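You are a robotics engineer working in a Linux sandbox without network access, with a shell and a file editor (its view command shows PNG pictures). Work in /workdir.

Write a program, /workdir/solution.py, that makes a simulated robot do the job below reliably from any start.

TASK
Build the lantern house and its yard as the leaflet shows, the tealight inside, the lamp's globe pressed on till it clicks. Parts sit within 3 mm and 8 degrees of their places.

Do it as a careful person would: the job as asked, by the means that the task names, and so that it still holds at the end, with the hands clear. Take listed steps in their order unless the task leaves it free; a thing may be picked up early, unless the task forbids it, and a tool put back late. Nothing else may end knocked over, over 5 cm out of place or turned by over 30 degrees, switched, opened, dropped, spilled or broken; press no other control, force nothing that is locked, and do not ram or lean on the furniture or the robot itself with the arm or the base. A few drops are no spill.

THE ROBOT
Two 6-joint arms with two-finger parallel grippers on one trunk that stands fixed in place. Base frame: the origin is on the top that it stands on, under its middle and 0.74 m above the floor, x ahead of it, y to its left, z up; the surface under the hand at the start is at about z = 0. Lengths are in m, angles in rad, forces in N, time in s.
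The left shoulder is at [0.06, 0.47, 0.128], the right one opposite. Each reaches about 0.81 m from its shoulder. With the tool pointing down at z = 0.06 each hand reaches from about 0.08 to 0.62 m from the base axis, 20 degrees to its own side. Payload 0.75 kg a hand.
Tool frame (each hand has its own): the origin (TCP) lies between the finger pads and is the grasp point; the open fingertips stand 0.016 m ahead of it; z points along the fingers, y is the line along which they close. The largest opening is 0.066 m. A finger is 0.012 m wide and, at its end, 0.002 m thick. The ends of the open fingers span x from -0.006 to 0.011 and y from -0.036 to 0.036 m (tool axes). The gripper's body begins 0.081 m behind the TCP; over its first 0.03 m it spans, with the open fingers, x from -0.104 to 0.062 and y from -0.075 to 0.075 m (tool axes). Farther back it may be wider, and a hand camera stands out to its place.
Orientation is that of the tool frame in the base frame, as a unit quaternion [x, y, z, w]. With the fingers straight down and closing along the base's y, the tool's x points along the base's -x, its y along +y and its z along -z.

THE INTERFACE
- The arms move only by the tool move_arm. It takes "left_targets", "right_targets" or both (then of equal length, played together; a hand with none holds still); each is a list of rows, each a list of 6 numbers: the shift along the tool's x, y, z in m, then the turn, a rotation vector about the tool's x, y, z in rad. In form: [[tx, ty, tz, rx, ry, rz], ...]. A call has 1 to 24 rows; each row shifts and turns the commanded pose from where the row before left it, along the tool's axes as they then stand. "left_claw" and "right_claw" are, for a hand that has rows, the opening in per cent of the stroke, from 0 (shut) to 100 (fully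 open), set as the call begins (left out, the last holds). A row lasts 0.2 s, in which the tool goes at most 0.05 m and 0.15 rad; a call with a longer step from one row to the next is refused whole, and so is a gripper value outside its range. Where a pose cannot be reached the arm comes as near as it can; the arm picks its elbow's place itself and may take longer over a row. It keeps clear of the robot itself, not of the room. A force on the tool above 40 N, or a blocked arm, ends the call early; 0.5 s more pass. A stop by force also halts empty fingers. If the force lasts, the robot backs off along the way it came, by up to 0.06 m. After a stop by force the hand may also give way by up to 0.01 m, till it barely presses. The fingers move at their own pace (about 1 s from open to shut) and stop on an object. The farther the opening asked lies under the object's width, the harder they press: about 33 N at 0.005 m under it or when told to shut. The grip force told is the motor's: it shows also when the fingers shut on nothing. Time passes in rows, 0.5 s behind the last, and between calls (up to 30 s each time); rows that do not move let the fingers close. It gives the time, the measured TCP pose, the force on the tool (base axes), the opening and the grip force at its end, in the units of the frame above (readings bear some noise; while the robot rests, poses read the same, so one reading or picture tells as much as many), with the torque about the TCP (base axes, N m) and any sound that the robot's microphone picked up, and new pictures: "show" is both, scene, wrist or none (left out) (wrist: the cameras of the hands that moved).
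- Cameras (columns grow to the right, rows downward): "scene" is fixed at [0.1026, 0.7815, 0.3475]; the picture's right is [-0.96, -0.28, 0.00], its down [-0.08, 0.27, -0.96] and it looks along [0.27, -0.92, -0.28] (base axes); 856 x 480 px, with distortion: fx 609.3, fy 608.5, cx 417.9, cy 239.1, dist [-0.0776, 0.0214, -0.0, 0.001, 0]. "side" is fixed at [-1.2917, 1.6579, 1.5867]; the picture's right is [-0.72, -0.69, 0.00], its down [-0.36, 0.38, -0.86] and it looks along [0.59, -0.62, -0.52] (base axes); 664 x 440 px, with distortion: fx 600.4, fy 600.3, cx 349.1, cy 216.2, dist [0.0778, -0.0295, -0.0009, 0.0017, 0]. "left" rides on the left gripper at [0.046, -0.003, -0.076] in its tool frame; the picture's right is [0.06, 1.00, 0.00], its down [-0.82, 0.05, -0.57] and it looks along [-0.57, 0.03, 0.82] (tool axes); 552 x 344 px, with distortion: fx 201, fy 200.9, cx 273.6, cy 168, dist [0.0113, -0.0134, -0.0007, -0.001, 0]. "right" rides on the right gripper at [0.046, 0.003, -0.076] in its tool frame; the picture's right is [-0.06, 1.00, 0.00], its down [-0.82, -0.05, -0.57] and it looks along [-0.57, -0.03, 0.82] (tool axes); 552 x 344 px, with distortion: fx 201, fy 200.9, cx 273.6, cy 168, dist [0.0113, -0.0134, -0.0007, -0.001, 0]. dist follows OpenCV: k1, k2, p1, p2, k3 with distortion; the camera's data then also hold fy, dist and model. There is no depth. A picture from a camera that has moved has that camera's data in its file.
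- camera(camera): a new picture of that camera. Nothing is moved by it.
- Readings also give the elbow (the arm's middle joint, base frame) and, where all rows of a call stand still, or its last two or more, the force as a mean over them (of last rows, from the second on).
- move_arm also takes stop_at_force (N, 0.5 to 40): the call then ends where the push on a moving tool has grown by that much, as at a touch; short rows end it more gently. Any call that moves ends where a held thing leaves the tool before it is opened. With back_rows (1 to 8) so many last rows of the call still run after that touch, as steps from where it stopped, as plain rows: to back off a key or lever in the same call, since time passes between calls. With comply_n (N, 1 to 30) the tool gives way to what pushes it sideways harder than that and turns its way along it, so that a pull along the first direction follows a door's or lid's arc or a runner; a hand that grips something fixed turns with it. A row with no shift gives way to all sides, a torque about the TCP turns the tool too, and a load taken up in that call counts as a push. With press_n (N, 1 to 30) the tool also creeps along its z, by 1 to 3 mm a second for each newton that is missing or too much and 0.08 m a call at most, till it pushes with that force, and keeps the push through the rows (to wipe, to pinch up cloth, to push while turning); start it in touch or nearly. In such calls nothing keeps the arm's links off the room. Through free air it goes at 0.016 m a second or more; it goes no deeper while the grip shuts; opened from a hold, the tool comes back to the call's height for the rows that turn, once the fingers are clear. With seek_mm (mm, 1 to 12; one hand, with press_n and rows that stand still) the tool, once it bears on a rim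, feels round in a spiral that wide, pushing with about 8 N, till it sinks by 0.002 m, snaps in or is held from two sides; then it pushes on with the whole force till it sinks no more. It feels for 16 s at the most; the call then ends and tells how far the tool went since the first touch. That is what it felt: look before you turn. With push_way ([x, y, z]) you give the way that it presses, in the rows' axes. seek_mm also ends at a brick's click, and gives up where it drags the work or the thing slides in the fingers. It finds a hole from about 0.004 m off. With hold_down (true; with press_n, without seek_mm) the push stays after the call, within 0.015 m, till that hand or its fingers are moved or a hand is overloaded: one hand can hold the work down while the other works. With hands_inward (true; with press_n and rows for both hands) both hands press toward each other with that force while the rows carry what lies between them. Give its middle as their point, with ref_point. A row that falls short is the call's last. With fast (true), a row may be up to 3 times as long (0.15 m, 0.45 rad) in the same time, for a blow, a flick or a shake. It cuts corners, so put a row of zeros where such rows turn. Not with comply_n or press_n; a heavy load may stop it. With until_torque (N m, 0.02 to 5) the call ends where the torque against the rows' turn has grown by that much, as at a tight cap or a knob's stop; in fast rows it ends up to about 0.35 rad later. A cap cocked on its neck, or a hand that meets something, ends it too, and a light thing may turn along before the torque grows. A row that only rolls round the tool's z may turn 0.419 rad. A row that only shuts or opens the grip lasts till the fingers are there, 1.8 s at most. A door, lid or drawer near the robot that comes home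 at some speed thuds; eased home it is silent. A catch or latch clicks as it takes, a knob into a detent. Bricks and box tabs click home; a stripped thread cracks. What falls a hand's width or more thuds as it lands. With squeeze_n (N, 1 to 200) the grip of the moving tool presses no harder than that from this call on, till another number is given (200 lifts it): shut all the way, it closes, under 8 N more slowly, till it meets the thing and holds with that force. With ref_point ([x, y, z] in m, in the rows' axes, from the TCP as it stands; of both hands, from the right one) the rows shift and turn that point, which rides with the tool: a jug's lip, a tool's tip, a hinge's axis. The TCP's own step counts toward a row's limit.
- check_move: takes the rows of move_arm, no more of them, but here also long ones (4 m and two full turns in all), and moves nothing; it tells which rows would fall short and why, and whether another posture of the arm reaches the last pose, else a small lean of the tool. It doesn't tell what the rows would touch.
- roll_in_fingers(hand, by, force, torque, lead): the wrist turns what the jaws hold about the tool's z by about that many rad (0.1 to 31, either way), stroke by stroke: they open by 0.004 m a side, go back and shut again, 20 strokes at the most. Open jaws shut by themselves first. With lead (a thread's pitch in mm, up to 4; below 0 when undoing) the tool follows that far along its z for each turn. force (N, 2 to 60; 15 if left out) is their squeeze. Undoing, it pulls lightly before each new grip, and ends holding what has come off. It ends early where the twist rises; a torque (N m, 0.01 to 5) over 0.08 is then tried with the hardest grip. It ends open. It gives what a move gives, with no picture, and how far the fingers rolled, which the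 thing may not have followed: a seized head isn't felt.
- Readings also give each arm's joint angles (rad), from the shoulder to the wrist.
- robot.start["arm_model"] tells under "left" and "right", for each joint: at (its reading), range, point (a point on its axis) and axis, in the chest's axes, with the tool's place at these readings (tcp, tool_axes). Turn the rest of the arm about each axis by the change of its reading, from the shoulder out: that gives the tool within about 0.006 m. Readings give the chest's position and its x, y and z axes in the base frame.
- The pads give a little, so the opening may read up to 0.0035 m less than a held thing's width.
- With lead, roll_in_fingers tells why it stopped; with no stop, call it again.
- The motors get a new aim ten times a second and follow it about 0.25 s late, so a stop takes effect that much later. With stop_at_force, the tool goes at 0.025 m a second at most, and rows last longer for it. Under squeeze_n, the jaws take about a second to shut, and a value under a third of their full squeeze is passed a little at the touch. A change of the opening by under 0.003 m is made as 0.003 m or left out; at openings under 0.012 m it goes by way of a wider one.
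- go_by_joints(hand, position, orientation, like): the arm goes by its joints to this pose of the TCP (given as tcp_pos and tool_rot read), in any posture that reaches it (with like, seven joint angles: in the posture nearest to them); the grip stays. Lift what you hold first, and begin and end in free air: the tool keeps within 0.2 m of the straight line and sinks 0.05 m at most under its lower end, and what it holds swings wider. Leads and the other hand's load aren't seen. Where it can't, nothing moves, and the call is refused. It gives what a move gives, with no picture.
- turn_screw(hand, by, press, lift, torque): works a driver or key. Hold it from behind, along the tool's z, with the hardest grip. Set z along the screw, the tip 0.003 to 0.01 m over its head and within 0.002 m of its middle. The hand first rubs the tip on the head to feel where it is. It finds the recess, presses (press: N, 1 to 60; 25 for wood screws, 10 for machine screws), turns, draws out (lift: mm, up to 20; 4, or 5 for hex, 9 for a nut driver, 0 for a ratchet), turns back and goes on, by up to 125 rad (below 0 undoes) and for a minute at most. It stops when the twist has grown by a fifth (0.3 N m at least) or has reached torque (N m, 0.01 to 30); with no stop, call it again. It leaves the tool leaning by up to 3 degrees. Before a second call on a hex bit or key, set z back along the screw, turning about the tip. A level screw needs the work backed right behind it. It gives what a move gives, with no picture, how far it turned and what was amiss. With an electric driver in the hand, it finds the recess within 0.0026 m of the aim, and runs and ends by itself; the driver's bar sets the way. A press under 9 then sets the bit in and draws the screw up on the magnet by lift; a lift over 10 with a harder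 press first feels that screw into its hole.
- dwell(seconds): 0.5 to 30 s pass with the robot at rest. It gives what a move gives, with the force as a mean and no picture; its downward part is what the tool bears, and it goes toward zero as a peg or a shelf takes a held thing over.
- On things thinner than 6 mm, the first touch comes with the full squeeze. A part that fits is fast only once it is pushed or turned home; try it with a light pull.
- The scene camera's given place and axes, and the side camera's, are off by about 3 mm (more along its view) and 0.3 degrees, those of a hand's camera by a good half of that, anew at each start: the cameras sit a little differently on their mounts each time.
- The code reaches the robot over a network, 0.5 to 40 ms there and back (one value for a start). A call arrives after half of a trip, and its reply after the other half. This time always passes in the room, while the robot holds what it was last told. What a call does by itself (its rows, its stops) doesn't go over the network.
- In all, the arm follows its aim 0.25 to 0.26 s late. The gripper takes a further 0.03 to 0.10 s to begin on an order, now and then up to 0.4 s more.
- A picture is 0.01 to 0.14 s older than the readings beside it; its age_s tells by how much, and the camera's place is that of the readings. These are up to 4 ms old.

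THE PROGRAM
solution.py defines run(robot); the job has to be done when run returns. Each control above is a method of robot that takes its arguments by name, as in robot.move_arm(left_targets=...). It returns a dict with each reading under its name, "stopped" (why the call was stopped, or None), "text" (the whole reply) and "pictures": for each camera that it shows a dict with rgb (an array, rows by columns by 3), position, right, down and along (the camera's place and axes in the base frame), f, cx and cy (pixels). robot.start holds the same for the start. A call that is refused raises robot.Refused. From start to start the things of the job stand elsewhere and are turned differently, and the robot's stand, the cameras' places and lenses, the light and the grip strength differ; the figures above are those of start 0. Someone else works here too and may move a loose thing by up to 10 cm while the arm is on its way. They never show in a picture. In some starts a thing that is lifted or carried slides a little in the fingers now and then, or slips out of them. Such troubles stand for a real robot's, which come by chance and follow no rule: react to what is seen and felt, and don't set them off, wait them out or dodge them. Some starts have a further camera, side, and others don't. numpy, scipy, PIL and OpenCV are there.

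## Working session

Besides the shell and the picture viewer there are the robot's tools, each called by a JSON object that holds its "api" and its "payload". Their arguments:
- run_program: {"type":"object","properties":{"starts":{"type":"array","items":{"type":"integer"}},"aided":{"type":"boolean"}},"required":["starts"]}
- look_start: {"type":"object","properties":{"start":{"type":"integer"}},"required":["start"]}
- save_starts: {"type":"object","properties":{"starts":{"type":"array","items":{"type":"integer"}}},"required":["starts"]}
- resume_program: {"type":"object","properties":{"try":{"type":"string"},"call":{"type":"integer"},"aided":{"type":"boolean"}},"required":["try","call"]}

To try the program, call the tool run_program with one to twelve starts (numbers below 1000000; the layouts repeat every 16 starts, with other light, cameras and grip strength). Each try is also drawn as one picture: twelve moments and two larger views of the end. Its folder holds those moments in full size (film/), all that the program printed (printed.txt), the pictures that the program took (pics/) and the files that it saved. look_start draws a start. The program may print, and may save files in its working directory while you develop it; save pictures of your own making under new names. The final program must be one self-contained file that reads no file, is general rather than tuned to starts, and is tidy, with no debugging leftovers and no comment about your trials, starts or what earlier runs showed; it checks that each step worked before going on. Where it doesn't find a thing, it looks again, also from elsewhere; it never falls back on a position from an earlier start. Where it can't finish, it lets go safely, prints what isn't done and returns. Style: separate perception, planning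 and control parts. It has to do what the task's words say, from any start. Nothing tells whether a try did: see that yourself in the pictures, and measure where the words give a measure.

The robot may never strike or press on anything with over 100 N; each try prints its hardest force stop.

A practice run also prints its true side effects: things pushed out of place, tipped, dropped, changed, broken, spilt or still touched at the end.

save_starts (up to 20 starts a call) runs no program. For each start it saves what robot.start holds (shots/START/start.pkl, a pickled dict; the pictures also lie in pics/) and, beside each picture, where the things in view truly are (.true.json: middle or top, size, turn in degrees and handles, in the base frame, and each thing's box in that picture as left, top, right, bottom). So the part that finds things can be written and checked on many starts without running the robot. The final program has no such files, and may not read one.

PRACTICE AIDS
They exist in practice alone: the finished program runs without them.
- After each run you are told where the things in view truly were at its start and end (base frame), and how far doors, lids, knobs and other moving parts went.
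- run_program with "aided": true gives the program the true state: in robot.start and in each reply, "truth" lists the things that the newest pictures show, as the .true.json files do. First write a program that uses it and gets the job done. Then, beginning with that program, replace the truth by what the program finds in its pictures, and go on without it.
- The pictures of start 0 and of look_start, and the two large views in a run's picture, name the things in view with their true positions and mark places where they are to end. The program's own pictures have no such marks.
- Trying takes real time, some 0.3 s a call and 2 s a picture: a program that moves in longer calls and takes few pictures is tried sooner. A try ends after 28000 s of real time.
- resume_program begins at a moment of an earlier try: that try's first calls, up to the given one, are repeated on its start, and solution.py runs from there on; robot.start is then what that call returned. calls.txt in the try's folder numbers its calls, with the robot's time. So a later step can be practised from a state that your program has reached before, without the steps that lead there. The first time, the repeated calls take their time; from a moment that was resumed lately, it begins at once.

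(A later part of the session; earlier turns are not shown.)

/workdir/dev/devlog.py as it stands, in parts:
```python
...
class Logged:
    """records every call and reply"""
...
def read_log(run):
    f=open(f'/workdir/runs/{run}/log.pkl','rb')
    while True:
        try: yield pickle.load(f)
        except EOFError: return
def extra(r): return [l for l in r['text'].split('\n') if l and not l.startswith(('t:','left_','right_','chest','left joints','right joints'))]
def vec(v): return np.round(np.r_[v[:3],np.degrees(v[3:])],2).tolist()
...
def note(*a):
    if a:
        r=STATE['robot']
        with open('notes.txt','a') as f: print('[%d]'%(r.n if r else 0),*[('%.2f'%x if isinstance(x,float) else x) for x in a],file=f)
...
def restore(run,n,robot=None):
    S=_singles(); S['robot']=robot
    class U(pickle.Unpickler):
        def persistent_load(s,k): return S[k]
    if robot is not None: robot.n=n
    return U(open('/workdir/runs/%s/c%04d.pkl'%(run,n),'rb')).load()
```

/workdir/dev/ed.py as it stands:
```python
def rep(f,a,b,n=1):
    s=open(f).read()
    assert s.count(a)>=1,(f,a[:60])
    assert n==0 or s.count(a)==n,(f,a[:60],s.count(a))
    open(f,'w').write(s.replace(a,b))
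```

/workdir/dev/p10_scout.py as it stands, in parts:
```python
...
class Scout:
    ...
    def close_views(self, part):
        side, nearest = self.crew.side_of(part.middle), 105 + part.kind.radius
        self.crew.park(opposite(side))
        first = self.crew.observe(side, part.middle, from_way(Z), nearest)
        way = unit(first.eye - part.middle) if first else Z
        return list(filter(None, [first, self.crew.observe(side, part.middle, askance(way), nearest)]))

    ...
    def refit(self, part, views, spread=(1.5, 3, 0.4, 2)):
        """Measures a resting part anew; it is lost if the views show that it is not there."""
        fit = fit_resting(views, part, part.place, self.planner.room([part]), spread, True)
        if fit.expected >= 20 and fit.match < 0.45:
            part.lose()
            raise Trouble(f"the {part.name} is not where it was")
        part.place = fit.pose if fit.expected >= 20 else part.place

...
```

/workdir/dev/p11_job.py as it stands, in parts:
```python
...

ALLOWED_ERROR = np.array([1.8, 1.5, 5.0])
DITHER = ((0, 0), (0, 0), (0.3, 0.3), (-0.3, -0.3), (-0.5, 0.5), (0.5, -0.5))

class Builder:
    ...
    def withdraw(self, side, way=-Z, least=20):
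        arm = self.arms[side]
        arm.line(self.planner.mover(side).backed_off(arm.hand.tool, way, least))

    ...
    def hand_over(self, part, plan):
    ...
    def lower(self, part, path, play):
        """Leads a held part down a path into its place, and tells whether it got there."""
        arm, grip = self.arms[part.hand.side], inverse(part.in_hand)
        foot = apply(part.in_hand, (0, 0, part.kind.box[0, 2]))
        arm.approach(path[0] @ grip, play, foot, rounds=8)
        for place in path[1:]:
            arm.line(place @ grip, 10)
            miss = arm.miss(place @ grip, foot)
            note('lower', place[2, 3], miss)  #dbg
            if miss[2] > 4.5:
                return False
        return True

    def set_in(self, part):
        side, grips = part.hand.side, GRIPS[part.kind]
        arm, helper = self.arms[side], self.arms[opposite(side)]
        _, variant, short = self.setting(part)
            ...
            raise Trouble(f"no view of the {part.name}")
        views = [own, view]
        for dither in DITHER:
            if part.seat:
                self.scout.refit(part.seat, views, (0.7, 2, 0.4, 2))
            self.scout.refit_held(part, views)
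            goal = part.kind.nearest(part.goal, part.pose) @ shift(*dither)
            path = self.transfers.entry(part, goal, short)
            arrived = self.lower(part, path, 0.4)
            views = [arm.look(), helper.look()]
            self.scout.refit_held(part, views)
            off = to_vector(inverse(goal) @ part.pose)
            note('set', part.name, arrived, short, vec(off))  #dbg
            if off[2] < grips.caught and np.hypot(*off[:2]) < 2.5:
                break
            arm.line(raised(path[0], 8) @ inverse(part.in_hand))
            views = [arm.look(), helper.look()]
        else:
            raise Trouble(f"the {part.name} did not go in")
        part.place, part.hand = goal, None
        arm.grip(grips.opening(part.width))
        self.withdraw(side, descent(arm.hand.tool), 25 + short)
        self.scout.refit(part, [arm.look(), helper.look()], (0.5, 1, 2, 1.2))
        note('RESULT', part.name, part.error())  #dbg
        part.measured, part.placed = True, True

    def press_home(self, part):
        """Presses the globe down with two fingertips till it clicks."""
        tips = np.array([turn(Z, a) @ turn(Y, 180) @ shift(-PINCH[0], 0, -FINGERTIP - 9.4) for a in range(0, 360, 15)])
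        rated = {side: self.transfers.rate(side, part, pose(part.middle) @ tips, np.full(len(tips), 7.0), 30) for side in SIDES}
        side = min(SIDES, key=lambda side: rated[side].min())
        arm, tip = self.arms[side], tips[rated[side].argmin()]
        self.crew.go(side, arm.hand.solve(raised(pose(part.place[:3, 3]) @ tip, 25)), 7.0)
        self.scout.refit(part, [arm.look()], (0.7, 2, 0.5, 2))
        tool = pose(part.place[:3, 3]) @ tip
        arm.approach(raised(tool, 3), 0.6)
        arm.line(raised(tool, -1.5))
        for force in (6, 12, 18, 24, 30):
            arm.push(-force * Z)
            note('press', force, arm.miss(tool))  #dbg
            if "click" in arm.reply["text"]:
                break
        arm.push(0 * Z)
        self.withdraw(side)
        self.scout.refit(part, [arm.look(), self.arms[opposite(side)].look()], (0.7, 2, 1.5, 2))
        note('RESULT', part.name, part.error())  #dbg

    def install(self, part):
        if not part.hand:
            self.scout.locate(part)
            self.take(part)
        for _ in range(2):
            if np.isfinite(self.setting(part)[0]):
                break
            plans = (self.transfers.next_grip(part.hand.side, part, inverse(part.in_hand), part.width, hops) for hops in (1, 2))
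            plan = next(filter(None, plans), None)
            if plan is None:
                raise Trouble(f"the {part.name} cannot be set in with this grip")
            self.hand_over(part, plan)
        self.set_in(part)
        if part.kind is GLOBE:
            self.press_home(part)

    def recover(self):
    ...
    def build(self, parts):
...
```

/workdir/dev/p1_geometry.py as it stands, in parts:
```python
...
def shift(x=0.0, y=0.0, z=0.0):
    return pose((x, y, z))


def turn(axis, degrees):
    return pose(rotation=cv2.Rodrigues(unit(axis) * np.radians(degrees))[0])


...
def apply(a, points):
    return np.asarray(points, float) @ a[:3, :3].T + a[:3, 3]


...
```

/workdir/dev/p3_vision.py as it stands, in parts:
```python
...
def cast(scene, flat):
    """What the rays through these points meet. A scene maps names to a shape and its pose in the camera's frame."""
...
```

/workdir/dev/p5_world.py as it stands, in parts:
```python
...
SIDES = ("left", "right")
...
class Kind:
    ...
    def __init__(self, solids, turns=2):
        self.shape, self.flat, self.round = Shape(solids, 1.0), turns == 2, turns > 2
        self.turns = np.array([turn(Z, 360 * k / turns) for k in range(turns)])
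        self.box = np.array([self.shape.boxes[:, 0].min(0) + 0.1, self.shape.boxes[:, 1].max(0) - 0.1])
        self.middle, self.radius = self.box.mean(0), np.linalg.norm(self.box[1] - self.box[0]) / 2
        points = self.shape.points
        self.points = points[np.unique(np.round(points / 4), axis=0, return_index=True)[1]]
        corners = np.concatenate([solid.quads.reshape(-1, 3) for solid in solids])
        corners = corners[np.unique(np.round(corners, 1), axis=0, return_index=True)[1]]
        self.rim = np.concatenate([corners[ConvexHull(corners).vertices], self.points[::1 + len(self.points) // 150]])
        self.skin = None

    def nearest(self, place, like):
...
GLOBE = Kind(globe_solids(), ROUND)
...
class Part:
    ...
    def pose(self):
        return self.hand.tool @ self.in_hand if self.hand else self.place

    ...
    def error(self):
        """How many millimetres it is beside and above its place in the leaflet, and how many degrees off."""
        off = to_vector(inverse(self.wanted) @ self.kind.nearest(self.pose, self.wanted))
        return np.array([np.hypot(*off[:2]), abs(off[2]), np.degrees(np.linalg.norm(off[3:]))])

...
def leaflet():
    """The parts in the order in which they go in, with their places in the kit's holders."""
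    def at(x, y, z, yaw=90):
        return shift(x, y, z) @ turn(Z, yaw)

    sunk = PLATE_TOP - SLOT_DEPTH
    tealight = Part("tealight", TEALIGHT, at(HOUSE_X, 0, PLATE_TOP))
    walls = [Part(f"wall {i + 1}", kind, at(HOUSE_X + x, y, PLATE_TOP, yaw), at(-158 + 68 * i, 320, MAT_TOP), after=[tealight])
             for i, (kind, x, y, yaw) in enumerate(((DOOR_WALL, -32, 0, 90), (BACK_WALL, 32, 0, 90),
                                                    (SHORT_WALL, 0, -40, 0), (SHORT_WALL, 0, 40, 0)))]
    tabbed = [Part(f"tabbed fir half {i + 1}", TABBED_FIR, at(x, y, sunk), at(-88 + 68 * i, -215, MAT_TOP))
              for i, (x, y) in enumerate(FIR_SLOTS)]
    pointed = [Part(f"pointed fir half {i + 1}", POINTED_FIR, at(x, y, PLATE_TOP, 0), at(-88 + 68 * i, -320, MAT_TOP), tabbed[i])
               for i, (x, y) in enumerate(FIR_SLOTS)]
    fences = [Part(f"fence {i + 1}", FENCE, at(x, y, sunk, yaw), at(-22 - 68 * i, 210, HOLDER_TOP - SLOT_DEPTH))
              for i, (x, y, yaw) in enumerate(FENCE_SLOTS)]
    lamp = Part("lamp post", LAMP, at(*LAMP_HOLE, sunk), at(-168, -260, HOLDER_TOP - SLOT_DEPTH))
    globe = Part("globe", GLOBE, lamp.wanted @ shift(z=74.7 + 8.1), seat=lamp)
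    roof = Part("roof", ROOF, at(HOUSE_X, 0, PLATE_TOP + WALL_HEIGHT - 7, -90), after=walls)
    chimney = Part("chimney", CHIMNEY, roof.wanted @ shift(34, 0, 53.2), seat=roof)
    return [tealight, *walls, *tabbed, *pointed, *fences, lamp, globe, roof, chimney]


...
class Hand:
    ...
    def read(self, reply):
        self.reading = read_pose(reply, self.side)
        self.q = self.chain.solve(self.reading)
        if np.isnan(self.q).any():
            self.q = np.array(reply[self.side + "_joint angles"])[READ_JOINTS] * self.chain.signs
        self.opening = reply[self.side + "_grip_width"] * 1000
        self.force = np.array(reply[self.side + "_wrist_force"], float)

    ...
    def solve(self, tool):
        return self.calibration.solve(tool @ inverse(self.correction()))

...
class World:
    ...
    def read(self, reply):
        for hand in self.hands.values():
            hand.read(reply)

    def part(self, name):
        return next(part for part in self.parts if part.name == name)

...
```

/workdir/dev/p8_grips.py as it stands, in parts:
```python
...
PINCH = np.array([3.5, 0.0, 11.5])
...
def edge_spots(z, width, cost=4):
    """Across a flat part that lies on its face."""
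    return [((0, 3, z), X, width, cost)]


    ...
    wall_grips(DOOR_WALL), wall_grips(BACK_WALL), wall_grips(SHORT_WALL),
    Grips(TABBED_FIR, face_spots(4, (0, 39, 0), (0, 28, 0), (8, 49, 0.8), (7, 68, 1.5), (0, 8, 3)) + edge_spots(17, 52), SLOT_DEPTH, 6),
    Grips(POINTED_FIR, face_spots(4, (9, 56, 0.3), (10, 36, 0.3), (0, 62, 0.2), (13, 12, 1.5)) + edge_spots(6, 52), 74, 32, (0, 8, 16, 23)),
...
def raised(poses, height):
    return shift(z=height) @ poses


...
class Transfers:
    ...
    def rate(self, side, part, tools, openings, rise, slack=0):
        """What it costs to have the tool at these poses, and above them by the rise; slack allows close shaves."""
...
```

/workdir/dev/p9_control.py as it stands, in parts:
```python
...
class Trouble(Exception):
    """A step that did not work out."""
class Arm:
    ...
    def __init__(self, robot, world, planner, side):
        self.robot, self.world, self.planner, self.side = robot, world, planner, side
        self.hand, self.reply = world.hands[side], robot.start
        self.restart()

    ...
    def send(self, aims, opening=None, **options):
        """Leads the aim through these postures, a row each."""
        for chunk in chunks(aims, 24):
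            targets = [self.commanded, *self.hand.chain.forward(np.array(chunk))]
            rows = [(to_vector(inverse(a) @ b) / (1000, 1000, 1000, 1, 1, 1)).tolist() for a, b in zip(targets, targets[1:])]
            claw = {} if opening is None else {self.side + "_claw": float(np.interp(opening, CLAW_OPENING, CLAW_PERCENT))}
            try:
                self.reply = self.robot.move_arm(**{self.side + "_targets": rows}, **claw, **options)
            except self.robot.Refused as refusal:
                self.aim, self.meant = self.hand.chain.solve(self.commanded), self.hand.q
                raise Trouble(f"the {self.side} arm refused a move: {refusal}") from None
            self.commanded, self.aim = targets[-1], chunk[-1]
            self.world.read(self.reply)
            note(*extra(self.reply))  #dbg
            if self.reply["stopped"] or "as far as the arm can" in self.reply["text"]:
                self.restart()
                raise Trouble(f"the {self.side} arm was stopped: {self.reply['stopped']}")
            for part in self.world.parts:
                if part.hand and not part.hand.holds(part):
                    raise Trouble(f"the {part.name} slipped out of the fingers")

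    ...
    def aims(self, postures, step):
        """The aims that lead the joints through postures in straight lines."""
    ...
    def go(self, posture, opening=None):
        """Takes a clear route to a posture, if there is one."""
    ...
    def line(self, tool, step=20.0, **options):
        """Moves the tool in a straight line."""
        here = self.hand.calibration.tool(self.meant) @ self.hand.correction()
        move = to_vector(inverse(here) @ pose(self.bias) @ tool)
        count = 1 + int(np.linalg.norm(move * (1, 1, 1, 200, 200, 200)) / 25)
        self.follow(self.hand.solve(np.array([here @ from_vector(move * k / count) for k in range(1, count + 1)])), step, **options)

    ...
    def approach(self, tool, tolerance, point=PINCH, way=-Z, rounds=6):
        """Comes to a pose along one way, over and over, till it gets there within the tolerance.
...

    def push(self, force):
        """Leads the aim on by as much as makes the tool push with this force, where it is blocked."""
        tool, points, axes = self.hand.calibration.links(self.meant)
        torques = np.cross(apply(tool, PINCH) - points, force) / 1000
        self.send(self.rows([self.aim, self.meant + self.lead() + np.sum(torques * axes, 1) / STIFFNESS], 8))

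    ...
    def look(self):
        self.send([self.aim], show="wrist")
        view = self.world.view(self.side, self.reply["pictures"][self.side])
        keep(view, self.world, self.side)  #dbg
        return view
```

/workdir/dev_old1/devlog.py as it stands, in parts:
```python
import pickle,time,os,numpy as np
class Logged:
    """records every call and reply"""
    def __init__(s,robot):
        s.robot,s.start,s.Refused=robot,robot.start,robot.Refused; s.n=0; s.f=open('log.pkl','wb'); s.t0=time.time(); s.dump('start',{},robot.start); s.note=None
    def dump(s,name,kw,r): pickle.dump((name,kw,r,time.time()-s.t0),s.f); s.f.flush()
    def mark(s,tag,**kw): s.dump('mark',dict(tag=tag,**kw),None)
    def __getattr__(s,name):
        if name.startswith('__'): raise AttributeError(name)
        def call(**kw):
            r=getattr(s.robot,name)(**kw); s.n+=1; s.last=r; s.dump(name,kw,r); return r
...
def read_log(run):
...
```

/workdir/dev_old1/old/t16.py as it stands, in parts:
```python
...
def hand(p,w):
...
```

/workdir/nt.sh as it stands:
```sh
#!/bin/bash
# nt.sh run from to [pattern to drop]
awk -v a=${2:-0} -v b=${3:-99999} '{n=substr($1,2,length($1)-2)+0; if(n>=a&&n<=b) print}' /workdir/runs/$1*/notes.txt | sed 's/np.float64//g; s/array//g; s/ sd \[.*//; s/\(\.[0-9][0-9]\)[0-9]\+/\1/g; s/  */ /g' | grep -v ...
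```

{"api": "resume_program", "payload": {"try": "018_start0", "call": 180}}

```text
start 0: the program ran to its end; ended at 1117 s after 373 calls; force stops 1, the hardest at 40 N; side effects: house globe is still touched; picture: runs/019_start0/film.png
truly, at the start (base frame, m): battery tealight middle [0.277, -0.23, 0.027], turned -68.0 degrees; door wall middle [0.264, 0.286, 0.041], turned -90.0 degrees; two window wall middle [0.332, 0.286, 0.041], turned -90.0 degrees; short wall middle [0.4, 0.286, 0.041], turned -90.0 degrees; short wall middle [0.468, 0.286, 0.041], turned -90.0 degrees; picket fence middle [0.264, 0.176, 0.031], turned -90.0 degrees; picket fence middle [0.332, 0.176, 0.031], turned -90.0 degrees; picket fence middle [0.4, 0.176, 0.031], turned -90.0 degrees; tabbed fir half middle [0.334, -0.249, 0.052], turned -90.0 degrees; pointed fir half middle [0.334, -0.354, 0.049], turned -90.0 degrees; tabbed fir half middle [0.402, -0.249, 0.052], turned -90.0 degrees; pointed fir half middle [0.402, -0.354, 0.049], turned -90.0 degrees; tabbed fir half middle [0.47, -0.249, 0.052], turned -90.0 degrees; pointed fir half middle [0.47, -0.354, 0.049], turned -90.0 degrees; lamp post middle [0.254, -0.294, 0.052], turned -90.0 degrees; snowy roof middle [0.129, -0.15, 0.033], turned 173.0 degrees
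truly, at the end (base frame, m): battery tealight middle [0.454, -0.033, 0.043], turned -151.0 degrees; door wall middle [0.422, -0.034, 0.057], turned 90.0 degrees; two window wall middle [0.486, -0.033, 0.057], turned 90.0 degrees; short wall middle [0.453, -0.073, 0.057], turned -180.0 degrees; short wall middle [0.454, 0.007, 0.057], turned 0.0 degrees; picket fence middle [0.351, 0.058, 0.035], turned -90.0 degrees; picket fence middle [0.351, 0.0, 0.035], turned 90.0 degrees; picket fence middle [0.397, 0.082, 0.035], turned 0.0 degrees; tabbed fir half middle [0.467, 0.061, 0.056], turned -90.0 degrees; pointed fir half middle [0.466, 0.062, 0.065], turned 0.0 degrees; tabbed fir half middle [0.467, -0.128, 0.056], turned 90.0 degrees; pointed fir half middle [0.467, -0.129, 0.065], turned 0.0 degrees; tabbed fir half middle [0.382, -0.129, 0.056], turned -90.0 degrees; pointed fir half middle [0.382, -0.128, 0.065], turned -180.0 degrees; lamp post middle [0.364, -0.064, 0.076], turned -180.0 degrees; snowy roof middle [0.129, -0.15, 0.033], turned 173.0 degrees
```

```bash
cd /workdir; ./nt.sh 019 0 999 "view|lower|miss|closed|fit"
```

```text
[180] ===== tabbed fir half 1 0s
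[180] plan tabbed fir half 1 right 3.77 direct 3.77 [ 7. 0. 68.] [ 0.71 0. -0.71]
[203] set tabbed fir half 1 True 0 [-0.22, 0.37, -1.12, -0.25, 0.24, 0.19]
[207] RESULT tabbed fir half 1 [0.46 1.3 0.59]
[207] ===== tabbed fir half 2 66s
[207] plan tabbed fir half 2 right 1.33 direct 1.33 [ 0. -0. 39.] [-0.13 0. -0.99]
[229] set tabbed fir half 2 True 0 [-0.37, -0.07, -1.17, 0.78, 0.49, 0.46]
[233] RESULT tabbed fir half 2 [0.14 1.05 1.69]
[233] ===== tabbed fir half 3 129s
[233] plan tabbed fir half 3 right 1.25 direct 1.25 [ 0. 0. 39.] [ 0.13 0. -0.99]
[256] set tabbed fir half 3 False 0 [-0.85, -0.7, 2.1, -0.67, 4.3, -1.61]
[260] RESULT tabbed fir half 3 [0.2 1.03 0.41]
[260] ===== pointed fir half 1 183s
[260] plan pointed fir half 1 right 5.35 direct 5.35 [ 0. 0. 62.] [-0.92 0. -0.38]
[287] set pointed fir half 1 False 23 [-0.67, -0.42, 35.38, 0.45, 1.02, -0.13]
[302] set pointed fir half 1 True 23 [1.61, -0.68, 23.49, 0.93, -0.19, 0.27]
[306] RESULT pointed fir half 1 [0.29 0.65 0.6 ]
[306] ===== pointed fir half 2 263s
[306] plan pointed fir half 2 right 3.09 direct 3.09 [ 0. 0. 62.] [-0.26 0. -0.97]
[334] set pointed fir half 2 True 23 [1.14, -0.4, 22.53, 0.42, 0.06, 0.37]
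[338] RESULT pointed fir half 2 [0.29 0.62 0.5 ]
[338] ===== pointed fir half 3 330s
[338] plan pointed fir half 3 right 2.98 direct 2.98 [ 0. -0. 62.] [ 0.26 -0. -0.97]
[368] set pointed fir half 3 True 23 [-0.1, -0.07, 20.97, -0.04, -0.49, -1.26]
[372] RESULT pointed fir half 3 [0.1 0.07 0.17]
[372] ===== fence 1 394s
[372] plan fence 1 left 1.19 direct 1.19 [ 0. 0. 30.5] [-0.13 0. -0.99]
[395] set fence 1 True 0 [0.25, 0.13, 0.13, -0.1, 0.03, 0.24]
[399] RESULT fence 1 [0.34 0.55 0.51]
[399] ===== fence 2 442s
[399] plan fence 2 left 1.27 direct 1.27 [ 0. 0. 30.5] [ 0.13 0. -0.99]
[422] set fence 2 True 0 [0.31, -0.26, 0.04, -0.38, -0.29, -0.04]
[426] RESULT fence 2 [0.37 0.03 0.16]
[426] ===== fence 3 494s
[426] plan fence 3 left 1.30 direct 1.30 [ 0. 0. 30.5] [ 0.13 0. -0.99]
[453] set fence 3 False 0 [-0.46, -2.22, 8.08, -2.11, 0.13, -0.96]
[464] set fence 3 True 0 [0.01, 0.25, 1.15, 0.64, 0.28, -0.09]
[468] RESULT fence 3 [0.17 0.39 0.48]
[468] ===== lamp post 619s
[468] plan lamp post right 1.47 direct 1.47 [ 0. -0. 38.] [-0.18 0.18 -0.97]
[490] set lamp post True 0 [0.12, 0.33, -0.01, 0.16, -1.37, 0.1]
[494] RESULT lamp post [0.3 0.22 0.34]
[494] ===== globe 689s
[500] find globe ((3.11), 0.72, 83, ([-142.97, -378.53, 19.23]), ([0. , 0.04, 1. ]))
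[500] plan globe right 2.66 direct 2.66 [ 0. -0. 0.] [-0.22 0.13 -0.97]
[523] set globe True 3 [0.14, -0.46, 1.55, 1.15, 1.06, -0.13]
[527] RESULT globe [0.78 1.54 0.16]
[534] press 6 [ 1.36 1.6 -1.18]
[535] heard: snap
[535] press 12 [ 0.81 0.84 -2.15]
[536] press 18 [ 0.51 0.84 -2.15]
[537] press 24 [ 0. 1.04 -2.15]
[538] stops so far: 1, the hardest at 40 N stopped in row 3 (right hand): the force on the tool passed its limit at 40 N (the readings are from after the stop); the commanded pose is now the measured 
[538] TROUBLE the right arm was stopped: stopped in row 3 (right hand): the force on the tool passed its limit at 40 N (the readings are from after the stop); the commanded pose is now the measured on
[538] ===== trouble 806s
[539] stops so far: 1, the hardest at 40 N
[539] plan globe right 2.06 direct 2.06 [0. 0. 0.] [-0.13 0.22 -0.97]
[540] stops so far: 1, the hardest at 40 N
[541] stops so far: 1, the hardest at 40 N
[542] stops so far: 1, the hardest at 40 N
[543] stops so far: 1, the hardest at 40 N
[544] stops so far: 1, the hardest at 40 N
[545] stops so far: 1, the hardest at 40 N
[546] stops so far: 1, the hardest at 40 N
[547] stops so far: 1, the hardest at 40 N
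[548] stops so far: 1, the hardest at 40 N
[549] stops so far: 1, the hardest at 40 N
[550] stops so far: 1, the hardest at 40 N
[551] stops so far: 1, the hardest at 40 N
[552] stops so far: 1, the hardest at 40 N
[553] stops so far: 1, the hardest at 40 N
[553] TROUBLE the lamp post is not where it was
[553] ===== trouble 836s
```

```bash
cd /workdir; ./nt.sh 019 240 303 "view|closed" | cut -c1-110 | grep -vE "^\[2(6[1-9]|7[0-5])\]"; ./nt.sh 019 446 464 "view|closed" | cut -c1-110; python - <<'E'
import sys; sys.path.insert(0,'dev')
from devlog import *
for n,kw,r,t in read_log('019_start0'):
    if r and 'heard' in r['text']: print([k for k in r if not k.startswith(('left','right'))], r.get('heard'), extra(r))
E
```

```text
[240] miss [0.53 0.17 0.88]
[248] fit tabbed fir half 3 m 0.89 n 217 [0.09, -1.19, -0.52, -0.99, 0.59, -0.35]
[249] miss [ 2.59 -1.39 -1.69]
[250] miss [-0.22 0.51 -0.68]
[251] miss [ 0.63 0.07 -0. ]
[252] miss [-0.39 -0.32 0.1 ]
[253] lower 21.00 [0.8 0.93 3.83]
[254] lower 13.00 [ 1.71 3.7 11.32]
[256] fit tabbed fir half 3 m 0.66 n 165 [-0.16, 0.62, 0.39, -0.09, 4.67, -1.64]
[256] set tabbed fir half 3 False 0 [-0.85, -0.7, 2.1, -0.67, 4.3, -1.61]
[260] fit tabbed fir half 3 m 0.98 n 294 [-0.08, -0.13, -1.03, -0.07, 0.02, -0.4]
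[260] RESULT tabbed fir half 3 [0.2 1.03 0.41]
[260] ===== pointed fir half 1 183s
[260] plan pointed fir half 1 right 5.35 direct 5.35 [ 0. 0. 62.] [-0.92 0. -0.38]
[276] miss [ 2.85 -0.5 -2.02]
[277] miss [-1.33 0.06 -4.72]
[278] miss [ 0.57 -0.38 -0.74]
[279] miss [-0.37 -0. -0.24]
[280] lower 93.66 [-1.46 0.61 -3.47]
[281] lower 85.83 [-1.44 0.83 0.72]
[282] lower 78.00 [-1.73 0.17 1.14]
[283] lower 70.17 [-2.04 0.05 1.38]
[284] lower 62.33 [-2.04 0.8 0.03]
[285] lower 54.50 [-0.75 0.87 4.97]
[287] fit pointed fir half 1 m 0.88 n 184 [-0.0, 0.31, -0.5, -0.29, 0.44, -0.39]
[287] set pointed fir half 1 False 23 [-0.67, -0.42, 35.38, 0.45, 1.02, -0.13]
[290] fit tabbed fir half 1 m 0.83 n 144 [0.2, -0.03, -0.04, 0.18, 0.3, -0.26]
[290] fit pointed fir half 1 m 0.90 n 396 [-0.22, -0.05, 0.19, 0.29, -0.44, 0.16]
[291] miss [-1.06 0.04 -2.11]
[292] miss [ 0.68 -0.59 2.97]
[293] miss [-0.02 -0.17 1.14]
[294] lower 93.63 [-0.29 0.55 1.76]
[295] lower 85.79 [-0.48 0.23 0.27]
[296] lower 77.96 [-0.85 0.76 1.41]
[297] lower 70.13 [-1.55 0.03 1.12]
[298] lower 62.29 [-1.53 -0.04 -0.74]
[299] lower 54.46 [-1.6 -0.24 -1. ]
[300] lower 46.63 [-1.47 1.26 1.71]
[302] fit pointed fir half 1 m 0.75 n 150 [0.33, -0.16, -0.16, 0.36, -0.09, -0.06]
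[302] set pointed fir half 1 True 23 [1.61, -0.68, 23.49, 0.93, -0.19, 0.27]
[446] miss [-0.84 -0.76 0.91]
[447] miss [-0.25 0.6 -1.77]
[448] miss [ 1.06 -0.02 1.72]
[449] miss [-0.39 -0.27 -0.98]
[450] lower 21.00 [ 0.23 -0.58 4.23]
[451] lower 13.00 [ 0.97 -1.45 11.65]
[453] fit fence 3 m 0.66 n 100 [0.88, 0.12, 7.07, -1.87, 0.18, -1.1]
[453] set fence 3 False 0 [-0.46, -2.22, 8.08, -2.11, 0.13, -0.96]
[456] fit fence 3 m 0.93 n 104 [0.13, 0.95, -6.43, 3.13, -0.89, 0.29]
[457] miss [0.94 0.15 0.33]
[458] miss [-0.21 0.4 -0.27]
[459] miss [ 0.49 -0.49 0.03]
[460] miss [-0.43 0.21 0.21]
[461] lower 21.00 [ 0.38 0.34 -0.67]
[462] lower 13.00 [0.09 0.13 1.55]
[464] fit fence 3 m 0.98 n 134 [0.07, 0.09, 0.59, 1.15, 0.25, 0.05]
[464] set fence 3 True 0 [0.01, 0.25, 1.15, 0.64, 0.28, -0.09]
['stopped', 'text', 't', 'chest position', 'chest axes', 'heard'] snap ['heard: snap']
```

View /workdir/runs/019_start0/film.png

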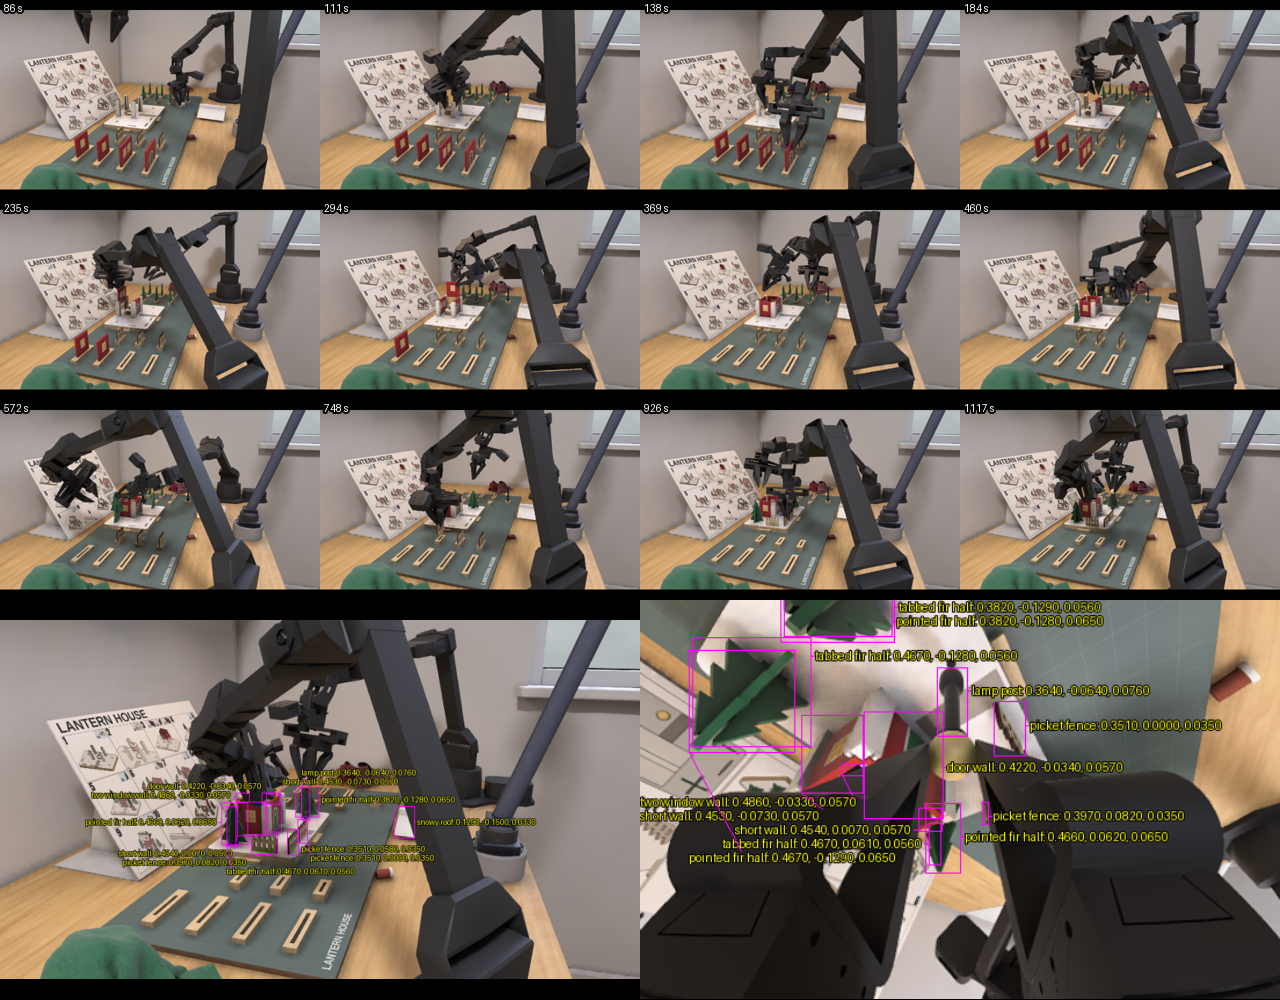

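```bash
cd /workdir/dev; python - <<'E'
from ed import rep
rep('p5_world.py',"TABBED_FIR, at(x, y, sunk)","TABBED_FIR, at(x, y, sunk - 1)")
rep('p8_grips.py',"edge_spots(17, 52), SLOT_DEPTH, 6)","edge_spots(17, 52), SLOT_DEPTH + 1, 7)")
f='p9_control.py'
rep(f,"""        self.hand, self.reply = world.hands[side], robot.start
""","""        self.hand, self.reply, self.clicks = world.hands[side], robot.start, 0
""")
rep(f,"""            note(*extra(self.reply))  #dbg
""","""            self.clicks += any(sound in str(self.reply.get("heard")) for sound in ("snap", "click"))
            note(*extra(self.reply))  #dbg
""")
rep(f,"""    def push(self, force):""","""    def wiggle(self, tool, shifts):
        \"\"\"Shakes the tool about a pose.\"\"\"
        tools = np.array([pose(self.bias + offset) @ tool for offset in (*shifts, 0)])
        self.send(np.concatenate([self.aims([q], 4) for q in self.hand.solve(tools)]))

    def push(self, force):""")
rep('devlog.py',"'left joints','right joints'","'left joints','right joints','stops so far'")
f='p11_job.py'
rep(f,"""            arm.line(place @ grip, 10)
            miss = arm.miss(place @ grip, foot)
            note('lower', place[2, 3], miss)  #dbg
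            if miss[2] > 4.5:
                return False
        return True
""","""            arm.line(place @ grip, 10)
            for size in (0.7, 1.3, None):
                lag = arm.miss(place @ grip, foot)[2]
                note('lower', place[2, 3], arm.miss(place @ grip, foot))  #dbg
                if lag < 3:
                    break
                if size is None:
                    return
                arm.wiggle(place @ grip, size * WIGGLE @ place[:3, :3].T)
""")
rep(f,'''"""Leads a held part down a path into its place, and tells whether it got there."""''','''"""Leads a held part down a path into its place, as far as it goes with a light push and some shaking."""''')
rep(f,"            arrived = self.lower(part, path, 0.4)","            self.lower(part, path, 0.4)")
rep(f,"note('set', part.name, arrived, short, vec(off))","note('set', part.name, short, vec(off))")
rep(f,"ALLOWED_ERROR = np.array([1.8, 1.5, 5.0])\n","ALLOWED_ERROR = np.array([2.5, 2.0, 6.0])\nWIGGLE = np.array([(0.5, 1, 0), (-0.5, -1, 0), (-1, 0.5, 0), (1, -0.5, 0)])\n")
s=open(f).read()
i=s.index("    def press_home"); j=s.index("    def install")
s=s[:i]+'''    def press(self, part):
        """Presses a part down with the fingertips: lightly, or harder and harder till the globe clicks."""
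        opening, forces = (7.0, (6, 10, 14, 18, 22, 26)) if part.kind is GLOBE else (0.0, (4, 7))
        tips = np.array([turn(Z, a) @ turn(Y, 180 + b) @ shift(-PINCH[0], 0, -FINGERTIP)
                         for a in range(0, 360, 15) for b in (0, -15, 15, -30, 30)])

        def top():
            return pose(apply(part.place, (0, 0, 9.4 if part.kind is GLOBE else part.kind.top)))

        rated = {side: self.transfers.rate(side, part, top() @ tips, np.full(len(tips), opening), 20) + 30 * (1 + tips[:, 2, 2])
                 for side in SIDES}
        side = min(SIDES, key=lambda side: rated[side].min())
        if not np.isfinite(rated[side].min()):
            raise Trouble(f"the {part.name} cannot be pressed down")
        arm, tip = self.arms[side], tips[rated[side].argmin()]
        self.crew.go(side, arm.hand.solve(raised(top() @ tip, 20)), opening)
        self.scout.refit(part, [arm.look()], SEATED)
        arm.approach(raised(top() @ tip, 3), 0.6)
        arm.line(raised(top() @ tip, -1.5))
        for force in forces:
            if not self.home(part) or part.kind is not GLOBE:
                arm.push(-force * Z)
                note('press', force, arm.miss(top() @ tip))  #dbg
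        self.withdraw(side)
        self.scout.refit(part, self.scout.close_views(part), SEATED)
        note('RESULT', part.name, part.error())  #dbg

    def home(self, part):
        """Whether a part that has been set in is all the way down."""
        if part.kind is GLOBE:
            return any(arm.clicks for arm in self.arms.values())
        return part.error()[1] < ALLOWED_ERROR[1]

'''+s[j:]
open(f,'w').write(s)
rep(f,"helper.look()], (0.5, 1, 2, 1.2))","helper.look()], SEATED)")
rep(f,"WIGGLE = np.array","SEATED = (0.5, 1, 2, 1.2)\nWIGGLE = np.array")
rep(f,"""    def install(self, part):
        if not part.hand:
""","""    def install(self, part):
        if not part.placed:
            self.bring(part)
            self.set_in(part)
        if not self.home(part):
            self.press(part)
        if not self.home(part):
            raise Trouble(f"the {part.name} is not all the way down")

    def bring(self, part):
        \"\"\"Gets a part into a hand that can set it in.\"\"\"
        if not part.hand:
""")
rep(f,"""            self.hand_over(part, plan)
        self.set_in(part)
        if part.kind is GLOBE:
            self.press_home(part)
""","""            self.hand_over(part, plan)
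""")
rep(f,"""        part.place, part.hand = goal, None
""","""        part.place, part.hand, part.placed = goal, None, True
        for crew_arm in self.arms.values():
            crew_arm.clicks *= part.kind is GLOBE
""")
rep(f,"""        part.measured, part.placed = True, True
""","")
rep('p5_world.py',"        self.skin = None\n","        self.top = 1e3 - min(self.shape.cast(np.array([x, 0, 1e3]), -Z[None] + 1e-9)[0][0] for x in (0, 4.2))\n        self.skin = None\n")
E
python -c "
from p11_job import *
print([(p.name[:6],round(p.kind.top,1)) for p in leaflet()])"
cat > ../solution.py <<'E'
import sys; sys.path.insert(0,'/workdir/dev')
from p11_job import *
def run(robot):
    robot=Logged(robot); b=restore('019_start0',494,robot)
    for a in b.arms.values(): a.clicks=0
    b.build(b.world.parts[-3:])
E
```

```text
[('tealig', np.float64(22.1)), ('wall 1', np.float64(64.0)), ('wall 2', np.float64(64.0)), ('wall 3', np.float64(64.0)), ('wall 4', np.float64(64.0)), ('tabbed', np.float64(85.0)), ('tabbed', np.float64(85.0)), ('tabbed', np.float64(85.0)), ('pointe', np.float64(80.0)), ('pointe', np.float64(80.0)), ('pointe', np.float64(80.0)), ('fence ', np.float64(42.0)), ('fence ', np.float64(42.0)), ('fence ', np.float64(42.0)), ('lamp p', np.float64(83.0)), ('globe', np.float64(10.0)), ('roof', np.float64(53.2)), ('chimne', np.float64(26.5))]
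```

{"api": "resume_program", "payload": {"try": "019_start0", "call": 494}}

```text
start 0: the program ran to its end; ended at 1266 s after 127 calls; force stops 0; side effects: none; picture: runs/020_start0/film.png
truly, at the start (base frame, m): battery tealight middle [0.277, -0.23, 0.027], turned -68.0 degrees; door wall middle [0.264, 0.286, 0.041], turned -90.0 degrees; two window wall middle [0.332, 0.286, 0.041], turned -90.0 degrees; short wall middle [0.4, 0.286, 0.041], turned -90.0 degrees; short wall middle [0.468, 0.286, 0.041], turned -90.0 degrees; picket fence middle [0.264, 0.176, 0.031], turned -90.0 degrees; picket fence middle [0.332, 0.176, 0.031], turned -90.0 degrees; picket fence middle [0.4, 0.176, 0.031], turned -90.0 degrees; tabbed fir half middle [0.334, -0.249, 0.052], turned -90.0 degrees; pointed fir half middle [0.334, -0.354, 0.049], turned -90.0 degrees; tabbed fir half middle [0.402, -0.249, 0.052], turned -90.0 degrees; pointed fir half middle [0.402, -0.354, 0.049], turned -90.0 degrees; tabbed fir half middle [0.47, -0.249, 0.052], turned -90.0 degrees; pointed fir half middle [0.47, -0.354, 0.049], turned -90.0 degrees; lamp post middle [0.254, -0.294, 0.052], turned -90.0 degrees; snowy roof middle [0.129, -0.15, 0.033], turned 173.0 degrees
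truly, at the end (base frame, m): door wall middle [0.421, -0.033, 0.057], turned 90.0 degrees; short wall middle [0.454, 0.007, 0.057], turned 0.0 degrees; picket fence middle [0.351, 0.058, 0.035], turned -90.0 degrees; picket fence middle [0.351, 0.0, 0.035], turned 90.0 degrees; picket fence middle [0.397, 0.082, 0.035], turned 0.0 degrees; tabbed fir half middle [0.467, 0.061, 0.056], turned -90.0 degrees; pointed fir half middle [0.466, 0.062, 0.065], turned 0.0 degrees; tabbed fir half middle [0.467, -0.128, 0.056], turned 90.0 degrees; pointed fir half middle [0.467, -0.129, 0.065], turned 0.0 degrees; tabbed fir half middle [0.382, -0.129, 0.056], turned -90.0 degrees; pointed fir half middle [0.382, -0.128, 0.065], turned -180.0 degrees; lamp post middle [0.364, -0.065, 0.056], turned 136.0 degrees; snowy roof middle [0.453, -0.033, 0.115], turned 90.0 degrees; chimney pot middle [0.453, -0.066, 0.15], turned 70.0 degrees; lamp globe middle [0.364, -0.065, 0.098], turned -103.0 degrees; snowy yard base middle [0.422, -0.034, 0.049], turned -90.0 degrees
```

```bash
cd /workdir; ./nt.sh 020 0 999 "view|miss|closed"
```

```text
[494] ===== globe 0s
[500] fit globe m 0.61 n 69 [0.16, 0.34, 1.27, -2.59, 0.59, 0.17]
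[500] find globe ((2.79), 0.61, 69, ([-142.9 , -378.51, 19.38]), ([-0.01, 0.06, 1. ]))
[500] plan globe right 2.45 direct 2.45 [0. 0. 0.] [ 0. 0. -1.]
[502] fit globe m 0.84 n 43 [-0.65, -0.9, 0.11, 0.07, -0.1, 0.02]
[516] fit lamp post m 0.96 n 91 [-0.15, -0.05, 0.0, 0.01, -0.17, -0.09]
[516] fit globe m 0.52 n 31 [-0.39, 0.91, -1.84, -1.02, 0.54, -0.11]
[519] lower 101.32 [-0.64 -0.37 -0.33]
[520] lower 100.02 [-0.43 0.42 0.07]
[522] fit globe m 0.48 n 28 [0.23, 0.23, 0.49, -0.24, 0.1, 0.02]
[522] set globe 3 [0.87, 1.17, 2.59, -0.35, 0.55, 0.15]
[526] fit globe m 0.57 n 55 [-0.15, -0.29, 1.61, -0.06, 0.02, -0.01]
[526] RESULT globe [0.39 1.83 0.18]
[529] fit globe m 0.56 n 27 [1.06, 0.25, 1.1, 0.04, -0.12, -0.02]
[534] press 6 [ 0.1 0.5 -1.23]
[535] press 10 [ 0.21 0.83 -1.6 ]
[536] heard: snap
[536] press 14 [-0.23 0.17 -2.56]
[543] fit globe m 0.48 n 64 [-0.65, 0.14, -1.17, 0.17, 0.22, -0.04]
[543] RESULT globe [0.27 1.76 0.14]
[543] ===== roof 150s
[547] fit roof m 0.52 n 233 [0.34, -0.06, 0.14, -0.37, 0.05, -1.56]
[547] fit roof m 0.52 n 232 [0.14, 0.02, 0.29, -0.09, -0.05, -0.02]
[547] fit roof m 0.48 n 221 [0.39, 0.05, 0.15, 0.34, -0.01, -1.61]
[547] fit roof m 0.51 n 236 [1.38, -0.01, 0.31, 0.07, 0.06, 0.03]
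[547] find roof ((2.54), 0.51, 232, ([-286.21, -117.25, 33.31]), ([-0., 0., 1.]))
[547] plan roof right 1.30 direct 1.30 [ 0. 0. 47.] [-0.5 0. -0.87]
[549] fit roof m 0.90 n 246 [-6.17, 0.29, -0.49, -0.18, 0.45, 0.07]
[549] fit roof m 0.91 n 252 [-0.19, -0.07, -0.13, -0.13, 0.06, -0.04]
[560] fit roof m 0.63 n 231 [-0.89, -0.24, 1.27, 1.03, -0.42, 1.15]
[566] lower 85.00 [-0.5 1.87 3.69]
[568] lower 85.00 [-1.34 2.12 5.11]
[570] lower 85.00 [-1.57 1.26 4.45]
[572] fit roof m 0.73 n 251 [1.14, 0.07, -1.15, -1.99, -0.96, -0.92]
[572] set roof 0 [0.21, -3.35, 6.39, -1.91, -0.77, -1.23]
[575] fit roof m 0.75 n 272 [0.38, 0.26, -0.29, -0.25, -0.11, -0.1]
[579] lower 85.00 [-0.57 0.19 -0.14]
[580] lower 81.00 [-0.11 0.1 0.99]
[582] fit roof m 0.79 n 265 [-0.5, -0.28, 0.5, -0.31, 0.32, 0.37]
[582] set roof 0 [-0.64, -0.5, 0.02, -0.12, 0.16, 0.01]
[586] fit roof m 0.78 n 256 [-0.26, -0.36, -0.18, -0.24, 0.31, -0.03]
[586] RESULT roof [0.66 0.18 0.4 ]
[586] ===== chimney 308s
[591] fit chimney m 0.76 n 182 [0.02, 0.59, -0.21, -1.25, -0.29, 1.08]
[591] find chimney ((2.80), 0.76, 182, ([-239.22, 112.64, 8.59]), ([-0.9 , -0.43, 0.07]))
[591] plan chimney right 4.90 direct 4.90 [-0. 0. 13.] [ 0.5 0.5 -0.71]
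[594] fit chimney m 0.00 n 0 [0.0, 0.0, 0.0, 0.0, 0.0, 0.0]
[606] fit roof m 0.73 n 134 [-0.36, -0.57, -0.44, 0.44, -0.34, -0.17]
[606] fit chimney m 0.90 n 118 [0.28, -0.91, 0.15, -1.07, 1.34, -0.2]
[613] lower 143.41 [-0.31 0.17 0.22]
[614] lower 138.51 [-0.56 0.04 0.18]
[615] lower 133.61 [0.04 0.53 2.59]
[617] fit chimney m 0.91 n 110 [0.15, 0.3, -0.1, 0.23, -0.31, -0.1]
[617] set chimney 0 [-0.46, 1.16, 1.56, 0.56, -1.07, 0.26]
[621] fit chimney m 0.95 n 131 [-0.34, 1.19, 1.35, -0.31, 0.12, -0.03]
[621] RESULT chimney [1.78 0.76 0.19]
```

```bash
cd /workdir; ls; ls dev; wc -l dev/p*.py; cat solution.py; ls runs | tail -20
```

```text
dev
dev_old1
nt.sh
pics
runs
shots
solution.py
start0
v
P.json
W.pkl
__pycache__
ba.py
cam.py
chain.py
devlog.py
ed.py
gmodel.py
jl.py
jl2.py
kin.py
old
ov.py
p10_scout.py
p11_job.py
p1_geometry.py
p2_models.py
p3_vision.py
p4_kinematics.py
p5_world.py
p6_finding.py
p7_planning.py
p8_grips.py
p9_control.py
plot.py
sheet.py
t1.py
t10.py
t11.py
t12.py
t2.py
t3.py
t4.py
t5.py
t6.py
t7.py
t8.py
t9.py
viz.py
vw.py
xlib.py
   134 dev/p10_scout.py
   225 dev/p11_job.py
   264 dev/p1_geometry.py
   125 dev/p2_models.py
   246 dev/p3_vision.py
   156 dev/p4_kinematics.py
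   262 dev/p5_world.py
   223 dev/p6_finding.py
   257 dev/p7_planning.py
   233 dev/p8_grips.py
   147 dev/p9_control.py
    17 dev/plot.py
  2289 total
import sys; sys.path.insert(0,'/workdir/dev')
from p11_job import *
def run(robot):
    robot=Logged(robot); b=restore('019_start0',494,robot)
    for a in b.arms.values(): a.clicks=0
    b.build(b.world.parts[-3:])
009_start4
010_start0
010_start2
010_start7
010_start8
011_start16
011_start17
011_start19
011_start24
011_start27
011_start30
012_start18
013_start0
014_start0
015_start0
016_start0
017_start0
018_start0
019_start0
020_start0
```

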